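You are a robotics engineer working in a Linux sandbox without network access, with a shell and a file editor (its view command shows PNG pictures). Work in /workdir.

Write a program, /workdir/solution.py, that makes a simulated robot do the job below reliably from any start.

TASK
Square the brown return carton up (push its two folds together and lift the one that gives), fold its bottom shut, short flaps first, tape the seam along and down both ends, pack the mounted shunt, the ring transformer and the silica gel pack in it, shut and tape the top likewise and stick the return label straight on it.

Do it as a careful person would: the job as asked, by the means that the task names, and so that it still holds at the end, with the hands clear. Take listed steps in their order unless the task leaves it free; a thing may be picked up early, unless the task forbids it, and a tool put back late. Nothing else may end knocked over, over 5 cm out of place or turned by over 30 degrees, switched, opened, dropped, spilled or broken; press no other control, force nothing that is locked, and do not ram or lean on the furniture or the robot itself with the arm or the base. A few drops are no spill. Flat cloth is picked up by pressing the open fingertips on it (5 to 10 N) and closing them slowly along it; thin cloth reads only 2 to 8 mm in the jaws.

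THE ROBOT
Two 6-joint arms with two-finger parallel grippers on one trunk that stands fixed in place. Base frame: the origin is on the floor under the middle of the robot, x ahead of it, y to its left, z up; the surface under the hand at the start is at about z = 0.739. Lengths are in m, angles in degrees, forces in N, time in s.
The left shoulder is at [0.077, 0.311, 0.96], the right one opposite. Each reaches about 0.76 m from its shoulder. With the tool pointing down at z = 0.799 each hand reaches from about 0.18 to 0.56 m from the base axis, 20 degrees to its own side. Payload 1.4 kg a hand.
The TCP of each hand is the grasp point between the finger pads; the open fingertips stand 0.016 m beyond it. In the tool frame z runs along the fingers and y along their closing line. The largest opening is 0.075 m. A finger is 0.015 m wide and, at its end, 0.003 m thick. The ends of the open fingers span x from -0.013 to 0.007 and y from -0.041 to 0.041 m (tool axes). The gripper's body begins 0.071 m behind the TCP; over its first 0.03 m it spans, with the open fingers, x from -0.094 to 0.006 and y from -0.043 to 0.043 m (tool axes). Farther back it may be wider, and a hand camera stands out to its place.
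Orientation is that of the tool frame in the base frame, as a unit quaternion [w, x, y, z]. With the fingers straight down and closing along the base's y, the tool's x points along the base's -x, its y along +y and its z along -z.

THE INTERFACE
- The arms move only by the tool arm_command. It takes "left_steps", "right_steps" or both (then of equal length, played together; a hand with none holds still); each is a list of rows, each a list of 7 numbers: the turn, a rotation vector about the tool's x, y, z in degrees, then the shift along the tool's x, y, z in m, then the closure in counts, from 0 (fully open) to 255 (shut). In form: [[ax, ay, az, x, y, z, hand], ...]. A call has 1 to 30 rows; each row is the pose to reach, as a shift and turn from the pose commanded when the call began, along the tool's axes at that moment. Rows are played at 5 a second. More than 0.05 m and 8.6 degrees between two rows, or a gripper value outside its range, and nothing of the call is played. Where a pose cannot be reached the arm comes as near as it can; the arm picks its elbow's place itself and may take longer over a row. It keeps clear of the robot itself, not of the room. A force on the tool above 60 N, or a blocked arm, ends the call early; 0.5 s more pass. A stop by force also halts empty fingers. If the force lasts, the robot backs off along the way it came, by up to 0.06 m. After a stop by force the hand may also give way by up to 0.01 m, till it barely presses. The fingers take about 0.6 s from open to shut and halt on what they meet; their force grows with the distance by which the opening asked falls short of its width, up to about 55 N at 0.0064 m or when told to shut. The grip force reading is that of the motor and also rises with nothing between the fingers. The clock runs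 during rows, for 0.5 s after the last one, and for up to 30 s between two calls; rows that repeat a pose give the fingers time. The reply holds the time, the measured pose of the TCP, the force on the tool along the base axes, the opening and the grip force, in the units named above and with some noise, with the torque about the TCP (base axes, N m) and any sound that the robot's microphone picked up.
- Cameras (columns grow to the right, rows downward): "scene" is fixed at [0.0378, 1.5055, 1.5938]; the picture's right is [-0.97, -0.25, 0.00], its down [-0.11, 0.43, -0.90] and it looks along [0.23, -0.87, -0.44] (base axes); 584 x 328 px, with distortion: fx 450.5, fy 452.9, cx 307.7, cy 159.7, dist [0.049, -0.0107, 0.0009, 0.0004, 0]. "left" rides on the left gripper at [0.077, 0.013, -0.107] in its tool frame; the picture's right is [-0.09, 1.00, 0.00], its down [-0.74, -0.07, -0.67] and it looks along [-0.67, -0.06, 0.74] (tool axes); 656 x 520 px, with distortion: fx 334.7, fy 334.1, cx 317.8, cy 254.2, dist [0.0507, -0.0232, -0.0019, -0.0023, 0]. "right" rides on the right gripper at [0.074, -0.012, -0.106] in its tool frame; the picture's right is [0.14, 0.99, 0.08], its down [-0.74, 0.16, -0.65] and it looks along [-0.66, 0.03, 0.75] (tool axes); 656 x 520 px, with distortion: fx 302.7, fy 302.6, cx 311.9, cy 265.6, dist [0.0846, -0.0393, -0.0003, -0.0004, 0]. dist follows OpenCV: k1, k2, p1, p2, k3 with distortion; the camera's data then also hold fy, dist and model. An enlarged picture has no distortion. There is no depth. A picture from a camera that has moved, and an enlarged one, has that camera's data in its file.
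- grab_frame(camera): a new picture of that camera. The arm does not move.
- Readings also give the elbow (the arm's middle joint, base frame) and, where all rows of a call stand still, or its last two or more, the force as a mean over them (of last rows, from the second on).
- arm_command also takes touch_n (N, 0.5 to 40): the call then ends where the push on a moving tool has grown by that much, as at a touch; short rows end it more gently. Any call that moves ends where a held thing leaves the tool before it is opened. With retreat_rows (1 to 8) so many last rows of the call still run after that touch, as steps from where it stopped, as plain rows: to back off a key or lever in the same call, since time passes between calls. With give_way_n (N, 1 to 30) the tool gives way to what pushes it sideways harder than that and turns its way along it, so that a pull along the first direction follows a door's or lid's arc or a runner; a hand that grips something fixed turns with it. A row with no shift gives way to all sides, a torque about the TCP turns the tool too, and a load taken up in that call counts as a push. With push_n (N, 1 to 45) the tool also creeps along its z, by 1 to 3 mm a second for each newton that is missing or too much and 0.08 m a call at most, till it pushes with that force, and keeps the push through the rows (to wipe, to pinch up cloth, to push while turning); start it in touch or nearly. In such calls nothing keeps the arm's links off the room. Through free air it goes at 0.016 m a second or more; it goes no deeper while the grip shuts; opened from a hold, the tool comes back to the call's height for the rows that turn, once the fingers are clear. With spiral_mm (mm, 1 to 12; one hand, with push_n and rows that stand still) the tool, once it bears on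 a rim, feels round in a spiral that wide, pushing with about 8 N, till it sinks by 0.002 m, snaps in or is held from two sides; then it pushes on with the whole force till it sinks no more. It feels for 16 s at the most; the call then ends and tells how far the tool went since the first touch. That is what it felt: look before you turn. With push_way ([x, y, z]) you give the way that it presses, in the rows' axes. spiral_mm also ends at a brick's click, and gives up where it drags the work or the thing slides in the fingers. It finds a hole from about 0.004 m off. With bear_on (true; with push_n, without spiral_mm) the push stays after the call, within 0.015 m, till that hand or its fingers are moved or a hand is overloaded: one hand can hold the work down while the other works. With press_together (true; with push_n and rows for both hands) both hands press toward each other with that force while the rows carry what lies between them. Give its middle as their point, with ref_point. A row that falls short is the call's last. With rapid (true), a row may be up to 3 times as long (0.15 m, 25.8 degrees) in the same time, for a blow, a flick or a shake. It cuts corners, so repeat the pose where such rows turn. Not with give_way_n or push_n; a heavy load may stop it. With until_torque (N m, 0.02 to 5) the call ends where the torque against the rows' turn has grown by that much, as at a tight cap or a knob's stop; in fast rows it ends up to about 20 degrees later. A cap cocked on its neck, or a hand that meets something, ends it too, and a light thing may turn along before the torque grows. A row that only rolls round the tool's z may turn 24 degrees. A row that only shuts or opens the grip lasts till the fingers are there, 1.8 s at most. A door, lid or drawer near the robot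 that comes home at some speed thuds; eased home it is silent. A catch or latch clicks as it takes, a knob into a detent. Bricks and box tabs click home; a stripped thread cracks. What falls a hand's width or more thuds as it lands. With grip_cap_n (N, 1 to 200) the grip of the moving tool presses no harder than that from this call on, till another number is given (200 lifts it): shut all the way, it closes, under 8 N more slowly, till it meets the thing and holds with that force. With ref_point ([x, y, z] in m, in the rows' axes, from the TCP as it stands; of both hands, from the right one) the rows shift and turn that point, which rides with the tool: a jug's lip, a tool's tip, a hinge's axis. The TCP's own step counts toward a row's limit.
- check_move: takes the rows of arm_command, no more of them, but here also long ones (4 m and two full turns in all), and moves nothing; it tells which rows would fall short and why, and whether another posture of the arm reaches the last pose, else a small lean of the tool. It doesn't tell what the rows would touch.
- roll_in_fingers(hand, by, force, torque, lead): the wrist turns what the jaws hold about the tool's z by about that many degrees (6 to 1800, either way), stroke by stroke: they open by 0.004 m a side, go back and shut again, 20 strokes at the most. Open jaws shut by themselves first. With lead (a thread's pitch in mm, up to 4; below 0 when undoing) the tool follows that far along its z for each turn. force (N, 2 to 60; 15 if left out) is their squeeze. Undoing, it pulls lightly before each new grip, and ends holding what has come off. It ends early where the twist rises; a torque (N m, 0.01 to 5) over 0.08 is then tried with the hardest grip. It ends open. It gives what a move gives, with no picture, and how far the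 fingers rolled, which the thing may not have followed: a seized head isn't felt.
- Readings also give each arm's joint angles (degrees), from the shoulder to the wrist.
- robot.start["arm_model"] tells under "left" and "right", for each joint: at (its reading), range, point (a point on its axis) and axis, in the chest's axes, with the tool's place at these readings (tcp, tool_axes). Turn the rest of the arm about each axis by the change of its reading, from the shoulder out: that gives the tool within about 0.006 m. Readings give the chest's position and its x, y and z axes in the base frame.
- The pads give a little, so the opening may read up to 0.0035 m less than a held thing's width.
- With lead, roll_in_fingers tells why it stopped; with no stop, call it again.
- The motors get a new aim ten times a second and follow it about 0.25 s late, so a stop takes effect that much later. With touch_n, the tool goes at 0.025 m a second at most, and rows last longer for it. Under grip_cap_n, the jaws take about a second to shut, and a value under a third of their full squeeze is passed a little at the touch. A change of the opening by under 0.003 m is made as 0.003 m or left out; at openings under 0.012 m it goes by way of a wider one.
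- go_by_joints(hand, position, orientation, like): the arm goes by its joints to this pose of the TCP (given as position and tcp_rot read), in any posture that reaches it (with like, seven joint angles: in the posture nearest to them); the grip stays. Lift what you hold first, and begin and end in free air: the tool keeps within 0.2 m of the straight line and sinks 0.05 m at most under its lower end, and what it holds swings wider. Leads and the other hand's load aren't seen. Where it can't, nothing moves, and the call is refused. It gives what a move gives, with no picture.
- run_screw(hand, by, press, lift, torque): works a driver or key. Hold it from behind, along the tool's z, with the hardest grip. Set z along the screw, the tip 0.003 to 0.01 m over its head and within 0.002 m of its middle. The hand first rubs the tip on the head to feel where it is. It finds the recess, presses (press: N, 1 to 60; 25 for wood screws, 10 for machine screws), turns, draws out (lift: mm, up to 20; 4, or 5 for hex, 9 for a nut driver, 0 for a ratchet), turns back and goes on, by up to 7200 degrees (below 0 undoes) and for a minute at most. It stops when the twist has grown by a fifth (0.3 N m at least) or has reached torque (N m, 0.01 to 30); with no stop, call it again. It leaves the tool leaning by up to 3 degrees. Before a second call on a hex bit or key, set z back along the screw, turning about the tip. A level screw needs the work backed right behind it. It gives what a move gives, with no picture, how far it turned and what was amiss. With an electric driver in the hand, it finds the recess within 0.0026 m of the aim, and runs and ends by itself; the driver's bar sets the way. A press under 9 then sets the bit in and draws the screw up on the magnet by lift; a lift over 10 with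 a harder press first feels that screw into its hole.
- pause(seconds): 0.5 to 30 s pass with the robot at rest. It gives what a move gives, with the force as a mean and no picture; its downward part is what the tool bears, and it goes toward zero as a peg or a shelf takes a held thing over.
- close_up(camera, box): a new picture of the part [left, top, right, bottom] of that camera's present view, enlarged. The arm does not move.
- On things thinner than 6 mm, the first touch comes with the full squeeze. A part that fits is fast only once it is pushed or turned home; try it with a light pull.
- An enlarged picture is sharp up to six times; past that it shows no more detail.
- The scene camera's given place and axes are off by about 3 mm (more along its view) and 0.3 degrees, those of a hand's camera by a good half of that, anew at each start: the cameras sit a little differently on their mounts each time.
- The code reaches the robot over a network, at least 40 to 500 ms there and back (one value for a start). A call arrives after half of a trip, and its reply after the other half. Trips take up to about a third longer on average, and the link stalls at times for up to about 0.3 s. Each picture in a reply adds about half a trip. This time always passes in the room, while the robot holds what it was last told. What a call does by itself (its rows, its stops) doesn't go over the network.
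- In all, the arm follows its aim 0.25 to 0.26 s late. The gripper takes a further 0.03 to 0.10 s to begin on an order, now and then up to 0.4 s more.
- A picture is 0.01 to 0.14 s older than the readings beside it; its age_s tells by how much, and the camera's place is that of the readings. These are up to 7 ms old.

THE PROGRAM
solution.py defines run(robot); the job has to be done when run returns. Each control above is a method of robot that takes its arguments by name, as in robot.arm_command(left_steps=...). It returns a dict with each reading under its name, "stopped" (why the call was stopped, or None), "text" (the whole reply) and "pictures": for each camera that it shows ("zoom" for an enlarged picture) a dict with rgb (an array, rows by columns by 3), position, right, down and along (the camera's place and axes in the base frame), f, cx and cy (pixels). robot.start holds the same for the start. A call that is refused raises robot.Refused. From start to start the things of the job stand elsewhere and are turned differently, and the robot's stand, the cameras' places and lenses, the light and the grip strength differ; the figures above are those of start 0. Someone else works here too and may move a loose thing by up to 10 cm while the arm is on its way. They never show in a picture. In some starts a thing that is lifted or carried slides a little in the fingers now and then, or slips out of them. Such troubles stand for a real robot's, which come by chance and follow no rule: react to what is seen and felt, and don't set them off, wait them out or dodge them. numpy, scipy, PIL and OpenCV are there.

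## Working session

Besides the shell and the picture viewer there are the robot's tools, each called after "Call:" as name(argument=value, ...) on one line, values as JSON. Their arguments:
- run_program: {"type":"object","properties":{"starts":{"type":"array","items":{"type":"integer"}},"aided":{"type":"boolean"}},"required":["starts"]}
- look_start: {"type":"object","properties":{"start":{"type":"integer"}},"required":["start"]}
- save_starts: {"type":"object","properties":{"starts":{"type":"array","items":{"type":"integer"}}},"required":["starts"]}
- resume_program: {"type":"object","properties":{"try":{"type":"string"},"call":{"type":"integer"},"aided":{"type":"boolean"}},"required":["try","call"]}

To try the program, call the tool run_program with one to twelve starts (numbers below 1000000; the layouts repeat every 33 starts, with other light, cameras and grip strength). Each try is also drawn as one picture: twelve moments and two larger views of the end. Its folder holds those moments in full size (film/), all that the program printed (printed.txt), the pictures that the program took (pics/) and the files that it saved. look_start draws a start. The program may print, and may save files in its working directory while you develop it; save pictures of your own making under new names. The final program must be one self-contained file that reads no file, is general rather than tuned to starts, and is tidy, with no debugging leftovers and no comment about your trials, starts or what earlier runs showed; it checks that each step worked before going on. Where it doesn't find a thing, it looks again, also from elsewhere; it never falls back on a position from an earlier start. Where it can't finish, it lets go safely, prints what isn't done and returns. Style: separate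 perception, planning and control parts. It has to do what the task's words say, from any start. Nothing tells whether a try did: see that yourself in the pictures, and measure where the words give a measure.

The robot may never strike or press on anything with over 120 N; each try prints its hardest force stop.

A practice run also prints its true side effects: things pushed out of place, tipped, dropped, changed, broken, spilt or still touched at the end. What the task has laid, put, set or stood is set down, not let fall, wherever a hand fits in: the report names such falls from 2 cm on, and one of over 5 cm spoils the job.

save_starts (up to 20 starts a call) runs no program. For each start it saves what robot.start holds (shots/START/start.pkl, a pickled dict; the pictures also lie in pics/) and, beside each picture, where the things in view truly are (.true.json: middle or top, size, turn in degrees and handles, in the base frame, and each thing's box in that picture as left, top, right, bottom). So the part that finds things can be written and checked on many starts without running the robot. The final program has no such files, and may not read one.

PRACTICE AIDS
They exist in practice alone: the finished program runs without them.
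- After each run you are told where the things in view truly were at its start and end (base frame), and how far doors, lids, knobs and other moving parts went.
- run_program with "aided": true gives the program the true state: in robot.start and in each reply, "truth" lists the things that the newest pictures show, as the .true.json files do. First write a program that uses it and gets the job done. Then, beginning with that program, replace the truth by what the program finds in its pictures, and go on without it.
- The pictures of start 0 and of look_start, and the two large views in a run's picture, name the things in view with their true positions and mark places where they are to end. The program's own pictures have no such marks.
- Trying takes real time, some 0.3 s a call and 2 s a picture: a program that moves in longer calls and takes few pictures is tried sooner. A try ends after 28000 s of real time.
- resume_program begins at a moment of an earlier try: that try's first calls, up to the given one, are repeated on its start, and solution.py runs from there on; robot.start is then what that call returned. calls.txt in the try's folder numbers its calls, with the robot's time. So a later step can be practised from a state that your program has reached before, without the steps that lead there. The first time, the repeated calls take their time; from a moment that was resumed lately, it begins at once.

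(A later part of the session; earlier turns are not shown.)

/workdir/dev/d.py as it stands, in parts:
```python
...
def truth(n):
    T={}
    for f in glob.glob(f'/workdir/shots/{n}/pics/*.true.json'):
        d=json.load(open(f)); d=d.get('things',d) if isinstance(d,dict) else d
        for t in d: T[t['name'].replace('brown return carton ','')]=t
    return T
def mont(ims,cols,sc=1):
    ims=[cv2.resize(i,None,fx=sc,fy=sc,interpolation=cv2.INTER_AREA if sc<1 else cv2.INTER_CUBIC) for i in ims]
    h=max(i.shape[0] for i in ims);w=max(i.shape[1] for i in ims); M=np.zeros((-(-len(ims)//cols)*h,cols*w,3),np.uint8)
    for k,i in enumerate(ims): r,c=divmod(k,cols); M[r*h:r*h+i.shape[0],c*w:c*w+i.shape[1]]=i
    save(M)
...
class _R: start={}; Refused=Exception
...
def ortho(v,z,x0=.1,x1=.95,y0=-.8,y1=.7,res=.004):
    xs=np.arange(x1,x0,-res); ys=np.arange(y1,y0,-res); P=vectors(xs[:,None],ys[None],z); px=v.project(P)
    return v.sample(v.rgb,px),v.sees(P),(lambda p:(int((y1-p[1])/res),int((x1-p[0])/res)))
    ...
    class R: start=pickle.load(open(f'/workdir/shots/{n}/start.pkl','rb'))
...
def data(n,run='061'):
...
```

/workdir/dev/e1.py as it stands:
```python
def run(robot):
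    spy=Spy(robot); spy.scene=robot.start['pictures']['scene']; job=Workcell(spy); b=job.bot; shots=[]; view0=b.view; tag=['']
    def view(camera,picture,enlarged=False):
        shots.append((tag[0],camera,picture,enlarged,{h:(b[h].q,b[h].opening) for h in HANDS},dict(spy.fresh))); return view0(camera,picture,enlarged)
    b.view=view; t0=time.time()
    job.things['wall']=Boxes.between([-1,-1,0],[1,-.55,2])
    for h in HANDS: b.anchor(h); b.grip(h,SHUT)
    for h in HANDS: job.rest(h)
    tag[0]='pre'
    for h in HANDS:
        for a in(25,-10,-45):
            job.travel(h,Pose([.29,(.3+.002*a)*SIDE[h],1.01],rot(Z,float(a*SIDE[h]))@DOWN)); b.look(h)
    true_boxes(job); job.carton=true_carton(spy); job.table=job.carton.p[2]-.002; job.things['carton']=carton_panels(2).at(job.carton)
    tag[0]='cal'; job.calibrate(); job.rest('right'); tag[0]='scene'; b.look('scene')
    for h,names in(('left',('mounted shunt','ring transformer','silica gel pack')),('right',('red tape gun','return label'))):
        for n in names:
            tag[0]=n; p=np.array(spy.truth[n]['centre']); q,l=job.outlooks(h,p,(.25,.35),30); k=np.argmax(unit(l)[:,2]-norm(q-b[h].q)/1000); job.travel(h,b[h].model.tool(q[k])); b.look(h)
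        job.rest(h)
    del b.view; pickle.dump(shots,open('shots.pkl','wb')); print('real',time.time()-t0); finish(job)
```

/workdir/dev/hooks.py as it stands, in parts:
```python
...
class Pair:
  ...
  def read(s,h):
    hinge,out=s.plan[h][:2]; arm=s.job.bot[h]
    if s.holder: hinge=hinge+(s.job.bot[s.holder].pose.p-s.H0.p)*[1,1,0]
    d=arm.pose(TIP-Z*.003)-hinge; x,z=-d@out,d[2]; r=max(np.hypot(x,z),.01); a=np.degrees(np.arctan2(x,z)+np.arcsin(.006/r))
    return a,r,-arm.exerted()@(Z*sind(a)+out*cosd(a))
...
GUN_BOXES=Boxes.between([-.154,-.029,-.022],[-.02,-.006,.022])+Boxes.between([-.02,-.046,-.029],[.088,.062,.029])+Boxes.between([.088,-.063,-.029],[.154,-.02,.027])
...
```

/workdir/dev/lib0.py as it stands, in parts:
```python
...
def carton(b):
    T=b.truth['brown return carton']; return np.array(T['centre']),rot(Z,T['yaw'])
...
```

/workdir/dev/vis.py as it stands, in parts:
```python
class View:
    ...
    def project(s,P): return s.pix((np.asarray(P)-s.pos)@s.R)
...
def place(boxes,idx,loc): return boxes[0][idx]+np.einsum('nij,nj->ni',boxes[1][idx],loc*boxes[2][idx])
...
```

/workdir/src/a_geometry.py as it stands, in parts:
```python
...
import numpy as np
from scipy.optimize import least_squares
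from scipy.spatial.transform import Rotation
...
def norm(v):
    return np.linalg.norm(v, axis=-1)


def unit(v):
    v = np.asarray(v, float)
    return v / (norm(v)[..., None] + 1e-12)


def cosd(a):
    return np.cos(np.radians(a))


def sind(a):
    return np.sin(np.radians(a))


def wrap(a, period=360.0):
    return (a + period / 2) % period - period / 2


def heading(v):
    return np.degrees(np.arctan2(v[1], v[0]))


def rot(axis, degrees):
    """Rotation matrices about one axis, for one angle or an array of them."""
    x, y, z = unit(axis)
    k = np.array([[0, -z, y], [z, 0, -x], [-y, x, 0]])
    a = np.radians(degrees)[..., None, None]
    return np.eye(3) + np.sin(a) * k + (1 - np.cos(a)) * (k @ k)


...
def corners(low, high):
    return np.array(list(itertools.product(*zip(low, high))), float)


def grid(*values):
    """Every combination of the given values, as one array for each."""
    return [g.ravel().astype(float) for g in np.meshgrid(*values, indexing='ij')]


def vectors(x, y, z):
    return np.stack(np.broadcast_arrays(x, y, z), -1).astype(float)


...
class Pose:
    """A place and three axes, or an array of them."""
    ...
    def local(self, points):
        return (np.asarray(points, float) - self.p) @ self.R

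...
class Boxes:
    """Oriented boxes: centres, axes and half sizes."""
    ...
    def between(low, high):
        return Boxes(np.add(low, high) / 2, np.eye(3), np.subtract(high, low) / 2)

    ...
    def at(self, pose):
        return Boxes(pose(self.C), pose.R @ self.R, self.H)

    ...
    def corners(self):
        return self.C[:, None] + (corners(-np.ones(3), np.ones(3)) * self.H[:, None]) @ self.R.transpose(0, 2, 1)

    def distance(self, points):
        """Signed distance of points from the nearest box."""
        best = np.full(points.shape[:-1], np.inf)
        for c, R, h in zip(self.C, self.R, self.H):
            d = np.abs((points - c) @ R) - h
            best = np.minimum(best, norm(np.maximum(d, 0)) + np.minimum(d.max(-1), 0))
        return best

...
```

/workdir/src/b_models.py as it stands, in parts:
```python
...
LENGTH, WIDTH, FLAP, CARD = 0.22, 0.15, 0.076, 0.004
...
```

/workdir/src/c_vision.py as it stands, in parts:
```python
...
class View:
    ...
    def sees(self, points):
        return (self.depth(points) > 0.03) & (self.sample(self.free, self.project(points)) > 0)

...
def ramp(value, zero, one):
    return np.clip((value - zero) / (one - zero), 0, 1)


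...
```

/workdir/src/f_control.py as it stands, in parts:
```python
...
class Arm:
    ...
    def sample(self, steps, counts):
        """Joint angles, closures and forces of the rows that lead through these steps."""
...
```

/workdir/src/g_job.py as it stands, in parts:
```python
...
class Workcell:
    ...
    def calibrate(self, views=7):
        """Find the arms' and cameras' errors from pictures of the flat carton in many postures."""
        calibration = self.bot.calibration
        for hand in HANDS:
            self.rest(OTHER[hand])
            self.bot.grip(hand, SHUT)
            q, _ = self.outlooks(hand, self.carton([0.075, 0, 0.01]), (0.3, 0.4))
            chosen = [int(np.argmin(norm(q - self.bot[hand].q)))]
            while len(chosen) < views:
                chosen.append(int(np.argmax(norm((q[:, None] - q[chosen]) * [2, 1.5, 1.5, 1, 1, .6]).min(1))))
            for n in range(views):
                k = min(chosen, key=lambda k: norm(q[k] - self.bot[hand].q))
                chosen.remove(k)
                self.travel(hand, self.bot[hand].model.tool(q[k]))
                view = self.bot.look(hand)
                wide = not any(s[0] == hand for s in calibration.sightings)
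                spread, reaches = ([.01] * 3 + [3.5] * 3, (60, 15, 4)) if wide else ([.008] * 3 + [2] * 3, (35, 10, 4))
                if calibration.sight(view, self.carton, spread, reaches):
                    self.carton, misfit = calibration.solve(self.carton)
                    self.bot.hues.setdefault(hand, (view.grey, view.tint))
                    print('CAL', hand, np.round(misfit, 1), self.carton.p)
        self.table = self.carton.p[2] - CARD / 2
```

View /workdir/dev/m.png

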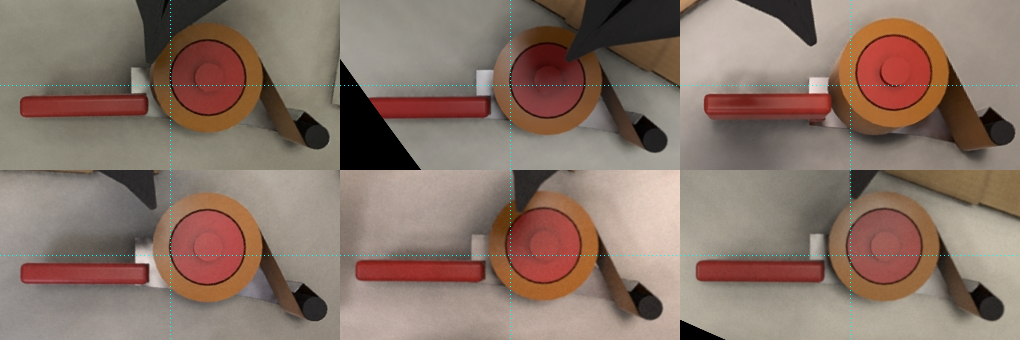

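```bash
cd /workdir && cat > src/d_finding.py <<'E'
# ======================================================================== perception: finding things on the table


def block(x, y, z):
    return corners(*zip(x, y, z))


def disc(x, y, radius, z):
    angle, height = grid(range(0, 360, 20), z)
    return vectors(x + radius * cosd(angle), y + radius * sind(angle), height)


class Looks:
    """How a thing looks: convex parts (points, kind of surface, weight), the lowest first.

    Its origin lies `level` above the table, its markings `top` above that, and its size varies by `spread`."""

    def __init__(self, level, top, spread, *parts):
        self.level, self.top, self.spread, self.parts = level, top, spread, parts
        self.radius = max(norm(points[:, :2]).max() for points, _, _ in parts)


SHUNT, RING, SILICA, GUN, LABEL = 'mounted shunt', 'ring transformer', 'silica gel pack', 'tape gun', 'return label'
FLAT = 'flat carton'
LOOKS = {
    SHUNT: Looks(0, .02, .05, (block((-.0625, .0625), (-.018, .018), (0, .009)), 'dark', 1),
                 (block((-.0545, -.023), (-.0127, .0127), (.016, .023)), 'brass', .5),
                 (block((.023, .0545), (-.0127, .0127), (.016, .023)), 'brass', .5)),
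    RING: Looks(0, .025, .05, (disc(0, 0, .028, (0, .033)), 'red', 1),
                (block((-.019, .019), (.024, .044), (0, .033)), 'red', 1), (disc(0, 0, .01, (.033,)), 'dark', .5)),
    SILICA: Looks(0, .028, .05, (block((-.0425, .0425), (-.026, .026), (.02, .028)), 'white', .1),
                  (block((-.03, .03), (.004, .013), (.028, .028)), 'blue', 1),
                  (block((-.03, .03), (-.0135, -.0045), (.028, .028)), 'blue', 1)),
    GUN: Looks(.029, .022, 0, (block((-.1535, -.023), (-.0285, -.0065), (-.021, .021)), 'red', 1),
               (disc(.034, .008, .054, (-.024, .024)), 'warm', .1), (disc(.034, .008, .036, (.026,)), 'red', 1)),
    LABEL: Looks(.075, 0, 0, (block((-.06, .06), (-.026, .084), (-.01, 0)), 'dark', 1),
                 (block((-.038, .038), (-.057, .057), (0, 0)), 'white', 1),
                 (block((-.029, .029), (-.046, -.022), (0, 0)), 'print', 1)),
    FLAT: Looks(CARD / 2, .008, 0, (block((-.11, .26), (-.13, .13), (0, .01)), 'card', 1))}


def closing(image, size):
    return cv2.morphologyEx(image, cv2.MORPH_CLOSE, np.ones((size, size), np.uint8))


def surface_kinds(view, pixels, seen, stroke):
    """How well each pixel shows each kind of surface. `stroke` is the width of printed lines at the most."""
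    light, red, yellow = np.moveaxis(view.sample(view.colour, pixels) - np.float32([0, *view.grey]), 2, 0)
    light = light - np.percentile(light[seen], 75)
    paper, warmth = closing(light, stroke), red + yellow
    white = ramp(paper, -.7, -.45) * ramp(warmth, .3, .2)
    return {'light': light, 'dark': ramp(light, -.5, -.8), 'white': white, 'warm': ramp(warmth, .25, .4),
            'print': 2 * white * ramp(paper - light, .1, .35), 'red': ramp(red - .5 * yellow, .17, .29),
            'brass': 1.3 * ramp(yellow - red, .05, .2), 'card': view.sample(view.card, pixels),
            'blue': 2.2 * white * ramp(closing(warmth, 2 * stroke + 1) - warmth, .04, .11) * ramp(warmth, -.04, -.12)}


class Chart:
    """Pictures laid onto one level square. Columns run along x and rows along y."""

    def __init__(self, views, centre, radius, step):
        u = np.arange(-radius, radius, step)
        self.step, self.points = step, centre + vectors(u[None], u[:, None], 0)
        self.eyes, self.seen, self.kinds = [], [], []
        for view in views:
            line = view.pose.p - self.points
            seen = view.sees(self.points) & (line[..., 2] > 0.35 * norm(line))
            if seen.mean() > 0.02:
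                self.eyes.append(view.pose.p)
                self.seen.append(seen * np.float32(np.minimum(0.45 / norm(line), 1) ** 2))
                self.kinds.append(surface_kinds(view, view.project(self.points), seen, int(0.003 / step + 0.5) * 2 + 1))

    def mean(self, kind, unseen=0.4):
        total = sum(seen * kinds[kind] for seen, kinds in zip(self.seen, self.kinds))
        return np.float32((total + 0.05 * unseen) / (sum(self.seen) + 0.05))

    def _paint(self, looks, pose, scale, eye, corner, size):
        """Which part of a thing covers each cell of a window, as seen from a place."""
        image = np.zeros(size, np.uint8)
        for number, (points, _, _) in enumerate(looks.parts, 1):
            rays = pose(points * scale) - eye
            cells = (eye + rays * (corner[2] - eye[2]) / np.minimum(rays[:, 2:], -0.01) - corner)[:, :2] / self.step
            cells -= 0.4 * np.sign(cells - cells.mean(0))
            cv2.fillConvexPoly(image, cv2.convexHull(np.rint(16 * cells).astype(np.int32)), number, shift=4)
        return image

    def guesses(self, looks, allowed, count):
        """The places and turns at which a thing's top view matches best."""
        half = int(looks.radius / self.step) + 2
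        means = {kind: self.mean(kind) - 0.5 for _, kind, _ in looks.parts}
        corner, yaws, scores = np.array([-half * self.step, -half * self.step, 0]), np.arange(0, 360, 10.0), []
        for yaw in yaws:
            image = self._paint(looks, Pose(0 * X, rot(Z, yaw)), 1, 100 * Z, corner, (2 * half + 1,) * 2)
            parts = [cv2.filter2D(means[kind], -1, np.float32(image == k) / (image == k).sum())
                     for k, (_, kind, _) in enumerate(looks.parts, 1)]
            scores.append(np.where(allowed, np.mean(parts, 0) + np.min(parts, 0), -9))
        best, found = np.max(scores, 0), []
        for _ in range(count):
            cell = np.unravel_index(best.argmax(), best.shape)
            if best[cell] > -0.6:
                found.append((self.points[cell] - looks.top * Z, yaws[np.argmax([s[cell] for s in scores])]))
            best[norm(self.points - self.points[cell]) < 0.6 * looks.radius] = -9
        return found

    def refine(self, looks, place, yaw):
        """Fit a thing's outlines near a guess."""
        reach = looks.radius * 1.15 + 0.04
        low, high = (np.maximum((place + s * reach - self.points[0, 0]) / self.step, 0).astype(int) for s in (-1, 1))
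        window = np.s_[low[1]:high[1], low[0]:high[0]]
        corner, size = self.points[low[1], low[0]], self.seen[0][window].shape
        views = sorted(range(len(self.eyes)), key=lambda k: -self.seen[k][window].sum() / norm(self.eyes[k] - place))[:3]
        weights = np.array([weight for _, _, weight in looks.parts])

        def unpack(x):
            return Pose(place + 0.01 * np.array([x[0], x[1], 0]), rot(Z, yaw + 8 * x[2])), 1 + looks.spread * x[3]

        def tally(x):
            sums = np.zeros((len(views), 3, len(weights)))
            for row, k in zip(sums, views):
                image = self._paint(looks, *unpack(x), self.eyes[k], corner, size)
                for j, (_, kind, _) in enumerate(looks.parts):
                    part = image == j + 1
                    seen = self.seen[k][window][part] > 0
                    row[:, j] = self.kinds[k][kind][window][part] @ seen, seen.sum(), len(seen)
            return sums

        def cost(x):
            match, seen, _ = tally(x).sum(0)
            return (2 * x[3] ** 2 + 0.2 * x[:3] @ x[:3]) * 1e-5 / self.step ** 2 - weights @ (match - 0.5 * seen)

        x = np.zeros(4)
        for width in (1, 0.3):
            x = minimize(cost, x, method='Nelder-Mead', options={
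                'initial_simplex': x + width * (np.eye(5, 4) - 0.2), 'xatol': 0.02, 'fatol': 1, 'maxfev': 150}).x
        sums = tally(x)
        shares = np.minimum((sums[:, 0].sum(0) + 3) / (sums[:, 1].sum(0) + 5), 1)
        visible = ((sums[:, 1] @ weights) / (sums[:, 2] @ weights + 1)).max()
        return Sighting(*unpack(x), (shares.mean() + shares.min()) / 2, visible)


class Sighting:
    """Where a thing was seen, its size against the usual one, how well it matched and how much of it showed."""

    def __init__(self, pose, scale, match, visible):
        self.pose, self.scale, self.match, self.visible = pose, scale, match, visible


def find_thing(name, views, table, near, within, taken=Boxes()):
    """The best sighting of a thing within some distance of a point and outside other things, or None."""
    looks = LOOKS[name]
    radius = within + looks.radius + 0.03
    chart = Chart(views, np.array([*near[:2], table + looks.level + looks.top]), radius, max(0.001, radius / 190))
    if not chart.eyes:
        return None
    allowed = (norm((chart.points - near)[..., :2]) < within) & (taken.distance(chart.points) > 0.005)
    found = [chart.refine(looks, *guess) for guess in chart.guesses(looks, allowed, 3 if within > 0.1 else 1)]
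    return max((s for s in found if s.match > 0.6 and s.visible > 0.4), key=lambda s: s.match, default=None)


def find_table(views, inside):
    """The table's frame (middle of its near edge, x away from it) and its half width, from a point on it."""
    chart = Chart(views, inside, 0.9, 0.005)
    slopes, weight = 0, 0.05
    for seen, kinds in zip(chart.seen, chart.kinds):
        seen = cv2.erode(seen, np.ones((7, 7)))
        change = np.dstack(np.gradient(cv2.GaussianBlur(kinds['light'], (0, 0), 1))[::-1])
        slopes, weight = slopes + seen[..., None] * change / (norm(change)[..., None] + 0.05), weight + seen
    slopes, places = (slopes / weight[..., None]).reshape(-1, 2), (chart.points - inside)[..., :2].reshape(-1, 2)

    def edge(outward, least, span):
        across = places @ [-outward[1], outward[0]]
        near = (places @ outward > least) & (np.abs(across) < span)
        votes = np.bincount(np.rint(places[near] @ outward / 0.005).astype(int), -slopes[near] @ outward)
        votes = np.convolve(votes, [1, 2, 1], 'same')
        return votes.max(), 0.005 * votes.argmax()

    def edges(yaw):
        x, y = rot(Z, yaw)[:2, :2].T
        return np.array([edge(-x, 0.1, 0.5), edge(y, 0.3, 0.2), edge(-y, 0.3, 0.2)])

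    yaw = max(np.arange(-30, 30.1, 0.75), key=lambda yaw: edges(yaw)[:, 0].sum())
    front, left, right = edges(yaw)[:, 1]
    return Pose(inside, rot(Z, yaw)) * Pose([-front, (left - right) / 2, 0]), (left + right) / 2


LEAFLET_TILT = rot(Y, -54.0)
LEAFLET = Boxes.between([-.005, -.22, -.15], [.33, .22, .005])


def find_leaflet(views, desk):
    """The tilted leaflet's pose: its brown drawings agree between the pictures only on its own plane."""
    sheet = vectors(np.arange(0.02, 0.2, 0.006)[:, None], np.arange(-0.5, 0.5, 0.006), 0)

    def agreement(pose):
        points = pose(sheet)
        seen = np.array([view.sees(points) for view in views])
        card = np.array([view.sample(view.card, view.project(points)) for view in views])
        return (((seen * card).sum(0) / (seen.sum(0) + 1)) ** 3).sum(0)

    poses = [desk * Pose([depth, 0, 0], rot(Z, yaw) @ LEAFLET_TILT)
             for depth, yaw in zip(*grid(np.arange(0.38, 0.62, 0.015), (-4, 0, 4)))]
    pose = max(poses, key=lambda p: agreement(p).sum())
    along = np.convolve(np.minimum(agreement(pose), 2), np.hanning(80) ** 0.3, 'same')
    return pose * Pose(sheet[0, along.argmax()] * Y)


E
sed -i 's/import least_squares/import least_squares, minimize/' src/a_geometry.py
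cat > dev/t.py <<'E'
exec(open('/workdir/dev/d.py').read())
import warnings; warnings.simplefilter('ignore')
TN={GUN:'red tape gun'}
def err(job,name,s):
    if s is None: return None
    T=job.bot.robot.truth[TN.get(name,name)]; P=job.gauge*Pose(T['centre'],rot(Z,T['yaw'])); sc=T['size'][0]/{SHUNT:.125,RING:.056,SILICA:.085}.get(name,T['size'][0])
    if name==RING: P=P*Pose(-Y*.008*sc)
    return '%3.0f %3.0f %5.1f s%5.2f m%.2f v%.1f'%(*((s.pose.p-P.p)[:2]*1e3),wrap(heading(s.pose.R[:,0])-heading(P.R[:,0]),180 if name in(SHUNT,SILICA) else 360),s.scale-sc,s.match,s.visible)
ims=[]
for n in(0,2,5,6,21,31):
    job,D=data(n); V=[v for t,v,_ in D if t in('pre','cal')]; t0=time.time(); mid=job.carton([.075,0,-.002])
    desk,hw=find_table(V,mid); t1=time.time(); lf=find_leaflet(V,desk); print(n,desk.p,heading(desk.R[:,0]),hw,desk.local(lf.p),round(t1-t0,1),round(time.time()-t1,1))
    S=[]
    for v in V: im,m,f=ortho(v,job.table,.05,1.05,-.9,.75,.005); S.append(np.where(m[...,None],im,np.nan))
    im=np.nan_to_num(np.nanmedian(S,0)).astype(np.uint8); cv2.polylines(im,[np.array([f(desk(p)) for p in([.3,hw,0],[0,hw,0],[0,-hw,0],[.3,-hw,0])]),np.array([f(lf(Y*s*.21)) for s in(-1,1)])],False,(0,255,0)); ims.append(im)
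    taken=Boxes()
    for name in(GUN,LABEL,SHUNT,RING,SILICA):
        t0=time.time(); s=find_thing(name,V,job.table,desk([.25,0,0]),.6,taken); t1=time.time()
        if name==GUN and s: taken=GUN_BOXES.at(s.pose)
        v=[v for t,v,_ in D if t==TN.get(name,name)]; s2=find_thing(name,v,job.table,np.array(job.bot.robot.truth[TN.get(name,name)]['centre']),.13)
        print('  ',name[:6],err(job,name,s),'|',err(job,name,s2),round(t1-t0,1),round(time.time()-t1,1))
mont(ims,3,1)
E
python3 dev/t.py
```

```text
0 [ 0.2488 -0.1388  0.7368] -8.249999999991694 0.6025 [ 0.4532 -0.0259  0.    ] 0.9 0.5
   tape g   6   0   1.2 s 0.00 m0.90 v1.0 |   2  -2   1.5 s 0.00 m0.94 v1.0 1.9 0.9
   return None | None 1.5 0.9
   mounte  -1   2   0.0 s 0.00 m0.95 v1.0 |  -1   3   0.6 s 0.02 m0.92 v1.0 1.4 0.7
   ring t   7  17 157.5 s-0.05 m0.87 v1.0 |  -1   2  -1.5 s 0.01 m0.82 v0.9 1.2 0.6
   silica  -2   3   5.0 s 0.03 m1.00 v1.0 |  -4   8  -1.1 s-0.01 m1.00 v1.0 1.2 0.6
2 [ 0.2373 -0.0811  0.7399] -0.7499999999992499 0.605 [0.4501 0.0698 0.    ] 0.6 0.4
   tape g   1  -1   0.5 s 0.00 m0.85 v1.0 |   5  -3   1.1 s 0.00 m0.89 v0.9 1.7 0.8
   return None |   4  -8   0.6 s 0.00 m0.74 v1.0 1.4 0.8
   mounte   0   5  -0.8 s 0.04 m0.79 v1.0 |  -1   4  -0.7 s 0.03 m0.84 v1.0 1.2 0.7
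   ring t  -4   3  -0.3 s-0.09 m0.76 v1.0 |  -2   3  -0.5 s-0.04 m0.80 v1.0 1.2 0.7
   silica  -4   4  -1.3 s-0.11 m1.00 v1.0 |  -1   5  -0.6 s-0.02 m1.00 v1.0 1.3 0.7
5 [ 0.3585 -0.0315  0.7414] 10.499999999989384 0.6025 [0.485 0.01  0.   ] 0.6 0.4
   tape g   2   0   0.7 s 0.00 m0.89 v1.0 |   8  -0   1.5 s 0.00 m0.91 v1.0 1.8 0.8
   return None |   7  -9   0.6 s 0.00 m0.82 v1.0 1.4 0.8
   mounte  -7  -0  -0.7 s-0.04 m0.83 v1.0 |  -4   4  -0.2 s 0.01 m0.96 v1.0 1.2 0.7
   ring t  -1   0  13.5 s-0.08 m0.86 v1.0 |   0   3   0.0 s-0.02 m0.86 v1.0 1.2 0.6
   silica   2   2   3.4 s 0.01 m0.92 v1.0 |   4   2   0.5 s 0.05 m1.00 v1.0 1.3 0.7
6 [ 0.2852 -0.0588  0.7443] -11.249999999988606 0.605 [0.4539 0.016  0.    ] 0.7 0.5
   tape g   1  -1   0.7 s 0.00 m0.90 v1.0 |   2  -3  -0.2 s 0.00 m0.93 v1.0 1.8 0.9
   return None |  -3  -5  -0.2 s 0.00 m0.61 v0.9 1.5 0.8
   mounte  -1   1  -0.4 s-0.03 m0.86 v1.0 |   1  -0  -0.2 s 0.02 m0.94 v1.0 1.3 0.7
   ring t   0  -4  -1.0 s-0.13 m0.81 v1.0 |   1  -1   1.8 s-0.09 m0.78 v1.0 1.3 0.7
   silica   1   1  -0.9 s-0.01 m1.00 v1.0 |   1   4  -0.2 s-0.02 m1.00 v1.0 1.3 0.7
21 [0.261  0.0101 0.7465] -11.999999999987827 0.6025 [ 0.4268 -0.0259  0.    ] 0.7 0.4
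   tape g   0   2  -0.5 s 0.00 m0.93 v1.0 |  -2  -0  -0.5 s 0.00 m0.95 v1.0 1.7 0.8
   return None |  -7  -3  -0.8 s 0.00 m0.67 v0.9 1.4 0.8
   mounte   3   3  -0.8 s-0.05 m0.90 v1.0 |   3   2  -1.0 s 0.00 m0.99 v1.0 1.3 0.7
   ring t   3   5   9.0 s-0.15 m0.77 v1.0 |   1   4  -1.6 s-0.04 m0.83 v0.9 1.2 0.6
   silica   3   2  -2.0 s-0.04 m1.00 v1.0 |   5   6  -1.4 s-0.02 m1.00 v1.0 1.3 0.7
31 [0.32   0.0057 0.7413] 5.999999999993977 0.6025 [0.4443 0.1536 0.    ] 0.7 0.4
   tape g  -3   2  -0.8 s 0.00 m0.84 v1.0 |  -2  -0   0.1 s 0.00 m0.84 v1.0 1.7 0.8
   return -38 -72 146.1 s 0.00 m0.63 v0.8 | 123  57 -117.4 s 0.00 m0.62 v0.8 1.3 0.8
   mounte  -0  -0  -1.5 s-0.01 m0.89 v1.0 |   1   2  -0.8 s 0.03 m0.93 v1.0 1.2 0.6
   ring t  -4   3   4.8 s-0.13 m0.80 v1.0 |  -3   3  -0.9 s-0.03 m0.80 v1.0 1.2 0.6
   silica  -2  -5   3.0 s-0.06 m1.00 v1.0 |   1   4   0.7 s-0.03 m1.00 v1.0 1.2 0.6
```

```bash
cd /workdir && python3 - <<'E'
s=open('src/d_finding.py').read()
a=s.index('def surface_kinds'); b=s.index('class Chart')
s=s[:a]+'''def surface_kinds(view, pixels, step):
    """How well each cell of a grid, `step` metres fine, shows each kind of surface."""
    light, red, yellow = np.moveaxis(view.sample(view.colour, pixels) - np.float32([0, *view.grey]), 2, 0)
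    stroke, around = (int(size / step + 0.5) * 2 + 1 for size in (0.003, 0.03))
    shade = light - cv2.dilate(cv2.blur(light, (3, 3)), np.ones((around, around), np.uint8))
    paper, warmth = closing(shade, stroke), red + yellow
    white = ramp(paper, -.65, -.35) * ramp(warmth, .3, .2)
    return {'light': light, 'dark': ramp(shade, -.45, -.75), 'black': ramp(shade, -.6, -.95), 'white': white,
            'print': 2 * white * ramp(paper - shade, .1, .35), 'red': ramp(red - .5 * yellow, .17, .29),
            'brass': 1.3 * ramp(yellow - red, .05, .2), 'card': view.sample(view.card, pixels), 'warm': ramp(warmth, .25, .4),
            'blue': 2.2 * white * ramp(closing(warmth, 2 * stroke + 1) - warmth, .04, .11) * ramp(warmth, -.04, -.12)}


'''+s[b:]
s=s.replace("surface_kinds(view, view.project(self.points), seen, int(0.003 / step + 0.5) * 2 + 1)","surface_kinds(view, view.project(self.points), step)")
s=s.replace("(0, .009)), 'dark'","(0, .009)), 'black'").replace("(.033,)), 'dark'","(.033,)), 'black'")
a=s.index("        views = sorted(range(len(self.eyes))"); b=s.index("class Sighting")
s=s[:a]+'''        near = norm((self.points[window] - place)[..., :2]) < looks.radius
        k = np.argmax([(seen[window][near] > 0).mean() ** 3 * unit(eye - place)[2] / norm(eye - place)
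                       for seen, eye in zip(self.seen, self.eyes)])
        seen, weights = self.seen[k][window] > 0, np.array([weight for _, _, weight in looks.parts])

        def unpack(x):
            return Pose(place + 0.01 * np.array([x[0], x[1], 0]), rot(Z, yaw + 8 * x[2])), 1 + looks.spread * x[3]

        def tally(x):
            image = self._paint(looks, *unpack(x), self.eyes[k], corner, size)
            parts = [(image == j, self.kinds[k][kind][window]) for j, (_, kind, _) in enumerate(looks.parts, 1)]
            return np.array([(kind[part] @ seen[part], seen[part].sum(), part.sum()) for part, kind in parts]).T

        def cost(x):
            matched, shown, _ = tally(x)
            return (2 * x[3] ** 2 + 0.2 * x[:3] @ x[:3]) * 1e-5 / self.step ** 2 - weights @ (matched - 0.5 * shown)

        x = np.zeros(4)
        for width in (1, 0.3):
            x = minimize(cost, x, method='Nelder-Mead', options={
                'initial_simplex': x + width * (np.eye(5, 4) - 0.2), 'xatol': 0.02, 'fatol': 1, 'maxfev': 150}).x
        matched, shown, whole = tally(x)
        shares = np.minimum((matched + 3) / (shown + 5), 1)
        return Sighting(*unpack(x), (shares.mean() + shares.min()) / 2, shown @ weights / (whole @ weights + 1))


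'''+s[b:]
open('src/d_finding.py','w').write(s)
E
python3 dev/t.py | cut -c1-85
```

```text
0 [ 0.2488 -0.1388  0.7368] -8.249999999991694 0.6025 [ 0.4532 -0.0259  0.    ] 0.7 0
   tape g   6  -1   0.8 s 0.00 m0.91 v1.0 |   2  -2   1.5 s 0.00 m0.94 v1.0 1.7 1.0
   return None | None 1.4 1.0
   mounte  -1   5  -0.5 s-0.00 m0.95 v1.0 |  -1   3   0.6 s 0.02 m0.92 v1.0 1.2 0.8
   ring t   1   4  -5.0 s-0.02 m0.86 v1.0 |  -1   2  -1.5 s 0.01 m0.82 v0.9 1.3 0.7
   silica  -1   3   5.3 s 0.00 m0.99 v1.0 |  -4   8  -1.2 s-0.00 m0.99 v1.0 1.3 0.7
2 [ 0.2373 -0.0811  0.7399] -0.7499999999992499 0.605 [0.4501 0.0698 0.    ] 0.7 0.4
   tape g   3   1  -1.1 s 0.00 m0.86 v1.0 |   5  -3   1.1 s 0.00 m0.89 v0.9 1.9 0.9
   return 218 181  86.3 s 0.00 m0.68 v0.4 |   4  -8   0.5 s 0.00 m0.71 v1.0 1.3 0.9
   mounte   2   6  -0.9 s 0.05 m0.75 v1.0 |  -2   4  -0.6 s 0.02 m0.85 v1.0 1.3 0.8
   ring t  -2   3   0.2 s-0.08 m0.79 v1.0 |  -3   3  -0.9 s-0.04 m0.79 v1.0 1.4 0.7
   silica  -6   4  -0.6 s-0.06 m0.95 v1.0 |  -1   5  -0.7 s-0.02 m1.00 v1.0 1.2 0.8
5 [ 0.3585 -0.0315  0.7414] 10.499999999989384 0.6025 [0.485 0.01  0.   ] 0.8 0.4
   tape g   3   1   1.1 s 0.00 m0.87 v1.0 |   8  -0   1.5 s 0.00 m0.91 v1.0 1.8 1.0
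   return 292 823 -96.0 s 0.00 m0.66 v0.7 |   7  -9   0.7 s 0.00 m0.77 v1.0 1.3 0.9
   mounte  -7  -0  -0.6 s-0.04 m0.78 v1.0 |  -4   4  -0.3 s 0.01 m0.93 v1.0 1.2 0.7
   ring t  -4   0  13.7 s-0.08 m0.84 v1.0 |   0   3   0.0 s-0.02 m0.86 v1.0 1.1 0.7
   silica   3   2   1.5 s 0.01 m0.95 v1.0 |   4   2   0.2 s 0.01 m0.98 v1.0 1.2 0.7
6 [ 0.2852 -0.0588  0.7443] -11.249999999988606 0.605 [0.4539 0.016  0.    ] 0.7 0.4
   tape g   2  -1   1.0 s 0.00 m0.91 v1.0 |   2  -3  -0.2 s 0.00 m0.93 v1.0 1.7 0.9
   return -303  80 -16.0 s 0.00 m0.67 v0.5 | None 1.3 0.9
   mounte  -2  -1   1.8 s-0.02 m0.80 v1.0 |   2   0  -0.2 s 0.01 m0.81 v1.0 1.2 0.8
   ring t  -0  -1  -9.0 s-0.08 m0.83 v0.7 |   1  -1   1.7 s-0.09 m0.77 v1.0 1.2 0.7
   silica   0   0  -2.7 s-0.00 m0.99 v1.0 |   1   3  -0.2 s-0.02 m1.00 v1.0 1.2 0.7
21 [0.261  0.0101 0.7465] -11.999999999987827 0.6025 [ 0.4268 -0.0259  0.    ] 0.7 0.
   tape g   1   3   1.2 s 0.00 m0.89 v1.0 |  -2  -0  -0.5 s 0.00 m0.95 v1.0 1.6 0.9
   return None |  -8  -3  -0.9 s 0.00 m0.65 v0.9 1.2 0.8
   mounte   3   3  -0.6 s-0.04 m0.91 v1.0 |   4   3  -0.4 s-0.00 m0.98 v1.0 1.1 0.8
   ring t   1   4  -3.0 s-0.09 m0.77 v1.0 |   1   4  -1.6 s-0.04 m0.83 v0.9 1.1 0.7
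   silica   3   3   7.4 s-0.04 m1.00 v1.0 |   6   5  -1.9 s-0.06 m1.00 v1.0 1.1 0.6
31 [0.32   0.0057 0.7413] 5.999999999993977 0.6025 [0.4443 0.1536 0.    ] 0.6 0.4
   tape g  -6   1  -1.2 s 0.00 m0.84 v1.0 |  -2  -0   0.1 s 0.00 m0.84 v1.0 1.5 0.9
   return -587 720 -28.3 s 0.00 m0.64 v0.8 | -106 -110 -13.6 s 0.00 m0.62 v0.7 1.3 0.
   mounte  -0  -1  -0.7 s 0.00 m0.82 v1.0 |   1   2  -0.9 s 0.02 m0.86 v1.0 1.1 0.7
   ring t  -3   2  -0.3 s-0.06 m0.74 v1.0 |  -3   3  -0.9 s-0.03 m0.80 v1.0 1.1 0.6
   silica  -2  -4   2.2 s-0.06 m0.99 v1.0 |   1   3   0.4 s-0.02 m1.00 v1.0 1.1 0.7
```

View /workdir/dev/m.png

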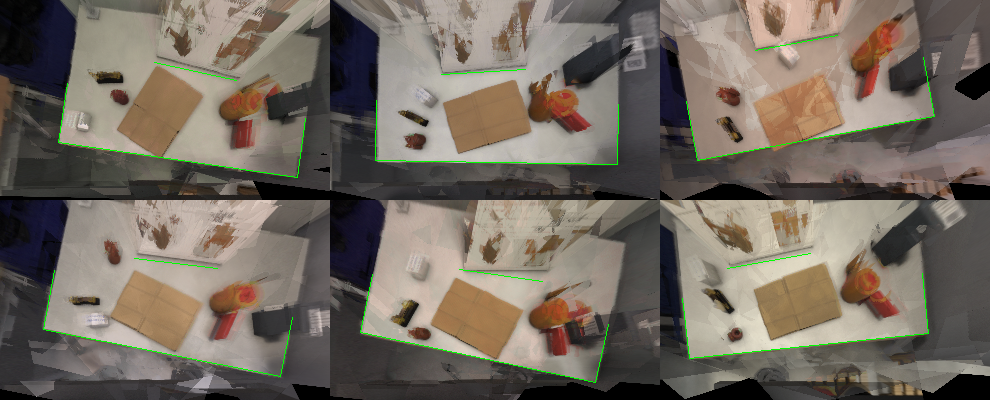

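```bash
cd /workdir && sed -i 's/(-4, 0, 4)))\]/range(-12, 13, 4)))]/' src/d_finding.py && cp dev/t.py dev/tfind.py && cat > dev/t.py <<'E'
exec(open('/workdir/dev/d.py').read())
ims=[]
for n in(0,6,31):
    job,D=data(n); T=job.bot.robot.truth[LABEL]; P=job.gauge*Pose(T['centre'],rot(Z,T['yaw']))
    for tags,st in(((LABEL,),.0014),(('pre','cal'),.004)):
        c=Chart([v for t,v,_ in D if t in tags],P.p,.13,st)
        for k in('light','dark','white','print'): ims.append(cv2.resize(np.dstack([np.clip(c.mean(k) if k!='light' else (c.mean(k,4)-3)/2.5,0,1)*255]*3).astype(np.uint8),(150,150)))
mont(ims,8,1)
E
python3 dev/t.py
```

```text
(no output)
```

View /workdir/dev/m.png

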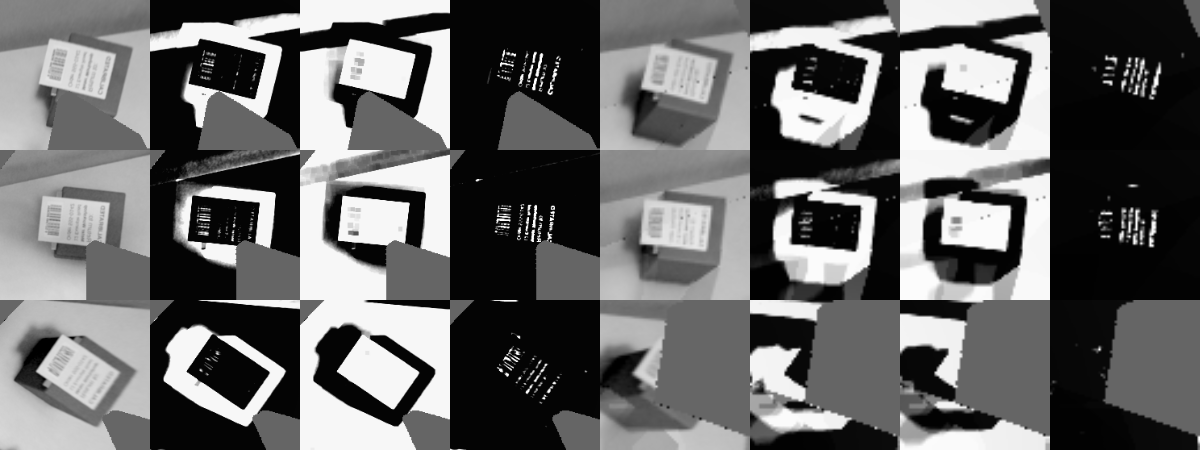

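```bash
cd /workdir && python3 - <<'E'
s=open('src/d_finding.py').read()
s=s.replace("""(block((-.029, .029), (-.046, -.022), (0, 0)), 'print', 1)),""","""(block((-.029, .029), (-.004, .046), (0, 0)), 'print', .3),
                 (block((-.028, .028), (-.041, -.019), (0, 0)), 'grey', .3)),""")
s=s.replace("""'print': 2 * white * ramp(paper - shade, .1, .35), 'red'""","""'print': np.minimum(4 * cv2.blur(white * ramp(paper - shade, .08, .25), (2 * stroke - 1,) * 2), 1),
            'grey': ramp(cv2.blur(shade, (stroke, stroke)), -.1, -.22) * ramp(paper, -.8, -.6), 'red'""")
s=s.replace("""    found = [chart.refine(looks, *guess) for guess in chart.guesses(looks, allowed, 3 if within > 0.1 else 1)]""",
"""    found = [chart.refine(looks, place, yaw + turn) for place, yaw in chart.guesses(looks, allowed, 3 if within > 0.2 else 1)
             for turn in (0, 180)]""")
open('src/d_finding.py','w').write(s)
E
sed -i 's/for name in(GUN,LABEL,SHUNT,RING,SILICA)/for name in eval(sys.argv[1])/; s/; print(n,desk.p.*//' dev/tfind.py; python3 dev/tfind.py "LABEL," | cut -c1-85
cat > dev/t.py <<'E'
exec(open('/workdir/dev/d.py').read())
for n in(0,2,5,6,21,31):
    job,D=data(n); T=job.bot.robot.truth[LABEL]; P=job.gauge*Pose(T['centre'],rot(Z,T['yaw']))
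    c=Chart([v for t,v,_ in D if t==LABEL],P.p,.2,.0014); print([round(c.refine(LOOKS[LABEL],P.p,T['yaw']+a).match,2) for a in(0,180)],end=' ')
    for t,v,_ in D:
        if t=='cal':
            s=find_thing(FLAT,[v],job.table,np.array([.45,.05,0]),.25); print('-' if s is None else '%d/%d'%(1e3*norm(s.pose(X*.075)-job.carton(X*.075)),wrap(heading(s.pose.R[:,0])-heading(job.carton.R[:,0]),180)),end=' ')
    print()
E
python3 dev/t.py
```

```text
   return   4  -4   0.3 s 0.00 m0.90 v1.0 |   5 -12   0.2 s 0.00 m0.79 v0.9 1.7 1.0
   return   8  -1   0.7 s 0.00 m0.73 v0.9 |   4  -8   0.5 s 0.00 m0.86 v1.0 1.7 1.0
   return   4   2   0.9 s 0.00 m0.84 v0.7 |   8  -9   0.7 s 0.00 m0.90 v1.0 1.6 1.0
   return  -2  -1   0.7 s 0.00 m0.89 v1.0 |  -2  -6  -0.4 s 0.00 m0.84 v0.9 1.5 0.9
   return  -3  -3  -0.3 s 0.00 m0.90 v1.0 |  -7  -3  -0.9 s 0.00 m0.78 v0.8 1.5 1.0
   return None |   5  -5   0.2 s 0.00 m0.63 v1.0 1.7 1.0
[np.float64(0.81), np.float64(0.55)] 2/0 1/0 2/1 2/0 2/0 1/0 1/-1 0/1 1/1 1/1 0/0 7/1 2/0 46/1 
[np.float64(0.86), np.float64(0.58)] 1/0 2/0 3/0 1/0 0/0 0/0 4/1 6/0 11/0 11/1 1/1 2/1 1/1 22/1 
[np.float64(0.91), np.float64(0.64)] 0/0 2/0 3/0 0/1 2/0 1/0 5/1 0/0 3/1 1/0 3/2 10/0 1/0 1/0 
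[np.float64(0.85), np.float64(0.68)] 3/0 3/1 4/0 1/1 13/1 1/1 2/0 1/1 3/0 56/-87 1/0 1/1 1/1 8/0 
[np.float64(0.8), np.float64(0.57)] 0/1 0/1 0/1 10/1 34/1 3/1 6/1 6/0 7/0 60/-88 1/1 2/1 1/1 13/0 
[np.float64(0.63), np.float64(0.58)] 1/0 0/1 3/0 3/0 1/1 1/0 2/0 3/1 1/0 1/0 8/0 14/2 11/2 1/1 
```

```bash
cd /workdir
ls runs/040_start9 runs/025_start9 dev | tr '\n' ' '; cut -c1-200 runs/040_start9/printed.txt | head -40; cut -c1-130 runs/025_start9/printed.txt | head -20; cat dev/e2.py | head -24
```

```text
dev: an1.py an2.py b.sh build.sh cal.pkl cal.py cal2.py cal3.py d.py dry.py dv.py e1.py e2.py hooks.py kin0.py lib0.py m.png mont.py montage.py show.sh t.py tail.py tfind.py up.py vis.py  runs/025_start9: calls.txt film film.png pics printed.txt solution.py sq.ckpt  runs/040_start9: calls.txt end.ckpt film film.png left.ckpt log.pkl pics printed.txt right.ckpt solution.py STATE  [0.38, -0.018, 0.877] -49.0 90 Bb=0.1 Fb=0.0 Lb=0.4 Rb=0.0 Bt=0.0 Ft=1.4 Rt=-0.0 Bw=94.9 Lw=85.1 Rw=85.1
DBG hold 180.0 20.0 0.05 [  6. 135.   3.]
0.0026
STATE  [0.353, 0.013, 0.879] -89.0 91 Bb=0.1 Fb=-0.6 Lb=0.4 Rb=0.0 Bt=0.2 Ft=1.4 Lt=0.0 Bw=95.1 Lw=84.9 Rw=84.9
DBG pair [ 22. 111.  -0.] [ 15. 144.  inf] -0.002
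DBG 0.0 55.0 20.0
[(15, 4.5, 20, 65, 3)]
[(37, 3.8, 38, 62, 5)]
STATE [(55, 3.7, 53, 63, 6)] [0.353, 0.016, 0.878] -90.0 90 Bb=0.1 Fb=-0.0 Lb=0.4 Rb=45.0 Ft=1.4 Lt=0.0 Rt=-0.0 Bw=89.4 Lw=90.6 Rw=90.6
[(70, 4.0, 60, 61, 10)]
[(77, 5.3, 68, 60, 10)]
STATE [(85, 6.5, 86, 59, 6)] [0.355, 0.017, 0.878] -90.0 90 Bb=0.1 Fb=-0.5 Lb=0.4 Rb=87.5 Bt=2.8 Ft=1.1 Rt=-0.0 Bw=90.4 Lw=89.6 Rw=89.6
[(103, 6.3, 112, 61, 3)]
[(129, 5.2, 142, 58, 3)]
STATE [(152, 3.4, 155, 59, 4)] [0.353, 0.017, 0.878] -89.0 90 Bb=0.1 Fb=0.5 Lb=0.4 Rb=159.1 Bt=1.7 Ft=1.0 Rt=-0.0 Bw=92.2 Lw=87.8 Rw=87.8
STATE bent [0.353, 0.017, 0.878] -89.0 90 Bb=0.1 Fb=0.5 Lb=0.4 Rb=159.1 Bt=1.7 Ft=1.0 Rt=-0.0 Bw=92.2 Lw=87.8 Rw=87.8
STATE free [0.352, 0.017, 0.877] -89.0 90 Bb=0.1 Fb=0.5 Lb=0.4 Rb=94.8 Bt=1.4 Ft=1.0 Rt=-0.0 Bw=92.3 Lw=87.7 Rw=87.7
CHECKPOINT right call 154 t 366.2
STATE  [0.352, 0.017, 0.877] -89.0 90 Bb=0.1 Fb=0.5 Lb=0.4 Rb=94.8 Bt=1.4 Ft=1.0 Rt=-0.0 Bw=92.3 Lw=87.7 Rw=87.7
DBG hold 180.0 50.0 0.085 [ 32. 152.  47.]
0.0026
STATE  [0.351, 0.017, 0.877] -89.0 90 Bb=0.1 Fb=0.3 Lb=0.4 Rb=94.7 Bt=1.4 Ft=1.0 Rt=-0.0 Bw=92.6 Lw=87.4 Rw=87.4
DBG pair [ 16. 129.   0.] [ 29. 152.  inf] 0.052
DBG 0.0 35.0 20.0
[(15, 4.5, 18, 64, 4)]
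[(35, 4.1, 39, 63, 3)]
STATE [(56, 3.6, 55, 61, 5)] [0.351, 0.017, 0.877] -89.0 90 Bb=0.1 Fb=0.1 Lb=54.7 Rb=94.7 Ft=1.0 Lt=0.0 Rt=-0.0 Bw=92.5 Lw=87.5 Rw=87.5
[(72, 3.8, 65, 59, 8)]
[(82, 4.7, 71, 58, 13)]
STATE [(88, 6.0, 98, 55, 3)] [0.352, 0.016, 0.877] -89.0 90 Bb=0.1 Fb=-0.0 Lb=104.7 Rb=94.7 Bt=1.5 Ft=0.9 Lt=0.0 Bw=91.8 Lw=88.2 Rw=88.2
[(115, 4.7, 122, 60, 3)]
[(139, 3.9, 145, 57, 3)]
STATE [(152, 3.1, 158, 58, 1)] [0.351, 0.016, 0.877] -89.0 90 Bb=0.1 Fb=0.5 Lb=155.7 Rb=94.7 Bt=1.4 Ft=0.9 Lt=0.0 Bw=89.5 Lw=90.5 Rw=90.5
STATE bent [0.351, 0.016, 0.877] -89.0 90 Bb=0.1 Fb=0.5 Lb=155.8 Rb=94.7 Bt=1.4 Ft=0.9 Lt=0.0 Bw=89.5 Lw=90.5 Rw=90.5
STATE free [0.351, 0.016, 0.877] -89.0 90 Bb=0.1 Fb=0.5 Lb=92.9 Rb=94.7 Bt=1.4 Ft=0.9 Lt=0.0 Bw=89.6 Lw=90.4 Rw=90.4
CHECKPOINT left call 183 t 419.4
CHECKPOINT end call 184 t 420.7
STATE 146 [0.491, 0.143, 0.747] -77.0 0 Bb=0.0 Fb=-0.0 Lb=0.4 Rb=0.0 Bt=0.0 Ft=0.1 Rt=-0.0 Bw=45.0 Lw=135.0 Rw=135.0
STATE back [0.491, 0.144, 0.747] -77.0 0 Bb=0.0 Fb=-0.0 Lb=0.4 Rb=0.0 Bt=0.0 Ft=0.1 Rt=-0.0 Bw=92.5 Lw=87.5 Rw=87.5
STATE free [0.491, 0.144, 0.747] -77.0 0 Bb=0.0 Fb=-0.0 Lb=0.4 Rb=0.0 Bt=0.0 Ft=0.1 Rt=-0.0 Bw=92.5 Lw=87.5 Rw=87.5
CHECKPOINT sq call 88 t 222.0
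CHOOSE left 20 of 864 margin 1.8 gap 0.024 [[-17.0, 43.0, 138.0, -57.0, 38.0, 85.0], [-4.0, 59.0, 75.0, 83.0, 29.0, 83.0]]
(150, -40, -25)
CHOOSE right 60 of 864 margin 11.1 gap 0.028 [[22.0, 51.0, 113.0, -53.0, 31.0, -82.0], [8.0, 54.0, 64.0, 73.0, 19.0, -72.0]]
(330, 25, 25)
STATE squeezed [0.491, 0.14, 0.747] -77.0 0 Bb=0.0 Fb=0.0 Lb=0.4 Rb=0.0 Bt=0.0 Lt=0.0 Rt=-0.0 Bw=90.0 Lw=90.0 Rw=90.0
 l p [0.454 0.257 0.836] e [-2.9  0.2  6.4] r [-0.1 -0.2 -0.2] F [-1.   7.5  0.1] X [ 5.2 -9.8  0.2] w 0.0602
 r p [0.512 0.005 0.824] e [-5.3  2.5 -1.8] r [-0.2  0.3  1.3] F [-0.8 -7.6  1.1] X [ 0.5  9.2 -0.4] w 0.0598
STATE turn [0.464, 0.153, 0.747] -81.0 0 Bb=0.1 Fb=0.1 Lb=0.4 Rb=0.0 Bt=0.0 Lt=0.0 Rt=-0.0 Bw=99.6 Lw=80.4 Rw=80.4
 l p [0.449 0.202 0.945] e [-10.3 -17.6  10.1] r [-1.9 -0.5 -3. ] F [-4.7 -0.7  1.2] X [-0.  -1.8  0.4] w 0.0602
 r p [ 0.474 -0.012  0.92 ] e [-21.2  27.3  -0.1] r [2.7 0.3 6.4] F [ 0.4  0.8 -2.2] X [-1.2 -2.8  3. ] w 0.0598
STATE turn [0.464, 0.153, 0.747] -81.0 0 Bb=0.1 Fb=0.1 Lb=0.4 Rb=0.0 Bt=0.0 Lt=0.0 Rt=-0.0 Bw=126.3 Lw=53.7 Rw=53.7
 l p [0.457 0.145 0.915] e [ -6.7 -15.9  11.7] r [-1.1 -0.7 -1.4] F [-5.3 -1.   1.2] X [-0.7 -1.4  1.2] w 0.0602
 r p [ 0.457 -0.078  0.907] e [-5.2 24.1  6.7] r [ 3.8 -1.4  2.5] F [-6.4  1.5  0.1] X [ 1.  -1.   2.6] w 0.0598
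STATE turn [0.463, 0.162, 0.747] -81.0 0 Bb=0.1 Fb=0.1 Lb=0.4 Rb=0.0 Bt=0.0 Lt=0.0 Rt=-0.0 Bw=134.5 Lw=45.5 Rw=45.5
 l p [0.458 0.146 0.898] e [ -6.3 -14.9  15.1] r [-1.5 -1.  -1.3] F [ 0.9 -0.5  3.2] X [ 1.1 -0.8 -2.2] w 0.0602
 r p [ 0.457 -0.078  0.887] e [-5.9 23.8  6.5] r [ 3.7 -1.1  2.3] F [-0.3  0.1  2.3] X [ 1.3 -0.5  0.9] w 0.0598
def run(robot):
    b=Bot3(robot); o,C=carton(b); mid=o+C@[0.075,0,0.01]
    rng=np.random.default_rng(int(abs(o[0]*1e4)))
    down=frame(-Z,x=-X)
    for h,s in (('right',-1),('left',1)):
        other='left' if h=='right' else 'right'
        b.joints(other,[0.15,-s*0.55,0.95],rot(Z,-s*60)@down)
        c=robot.start['pictures'][h]; p0=np.array(robot.start[h+'_position']); R0=quat2R(robot.start[h+'_tcp_rot'])
        Rm=R0.T@np.column_stack([c['right'],c['down'],c['along']]); tm=R0.T@(c['position']-p0)
        n=0
        while n<26:
            el=np.radians(rng.uniform(35,90)); az=rng.uniform(0,2*np.pi); d=rng.uniform(0.3,0.42)
            Rc=frame(-v,x=rng.normal(size=3))@rot(X,-14)
            R=Rc@Rm.T; p=mid+d*v-R@tm
            q,m=ik(h,p,R)
            if m<8 or p[2]<0.9 or p[0]>0.55 or p[0]<0.2 or (p+R@[-.09,0,-.07])[2]<0.86 or (p+R@[-.09,0,-.07])[0]>0.6: continue
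            try: b.joints(h,p,R)
            except robot.Refused as e: print('refused',str(e)[:80]); continue
            b.note(robot.pause(seconds=1.0)); b.pic(h); b.log.append({k:v for k,v in b.last.items() if k not in('pictures','truth')}); b.log[-1]['hand']=h; b.log[-1]['q']=q
            n+=1
    b.dump()
```

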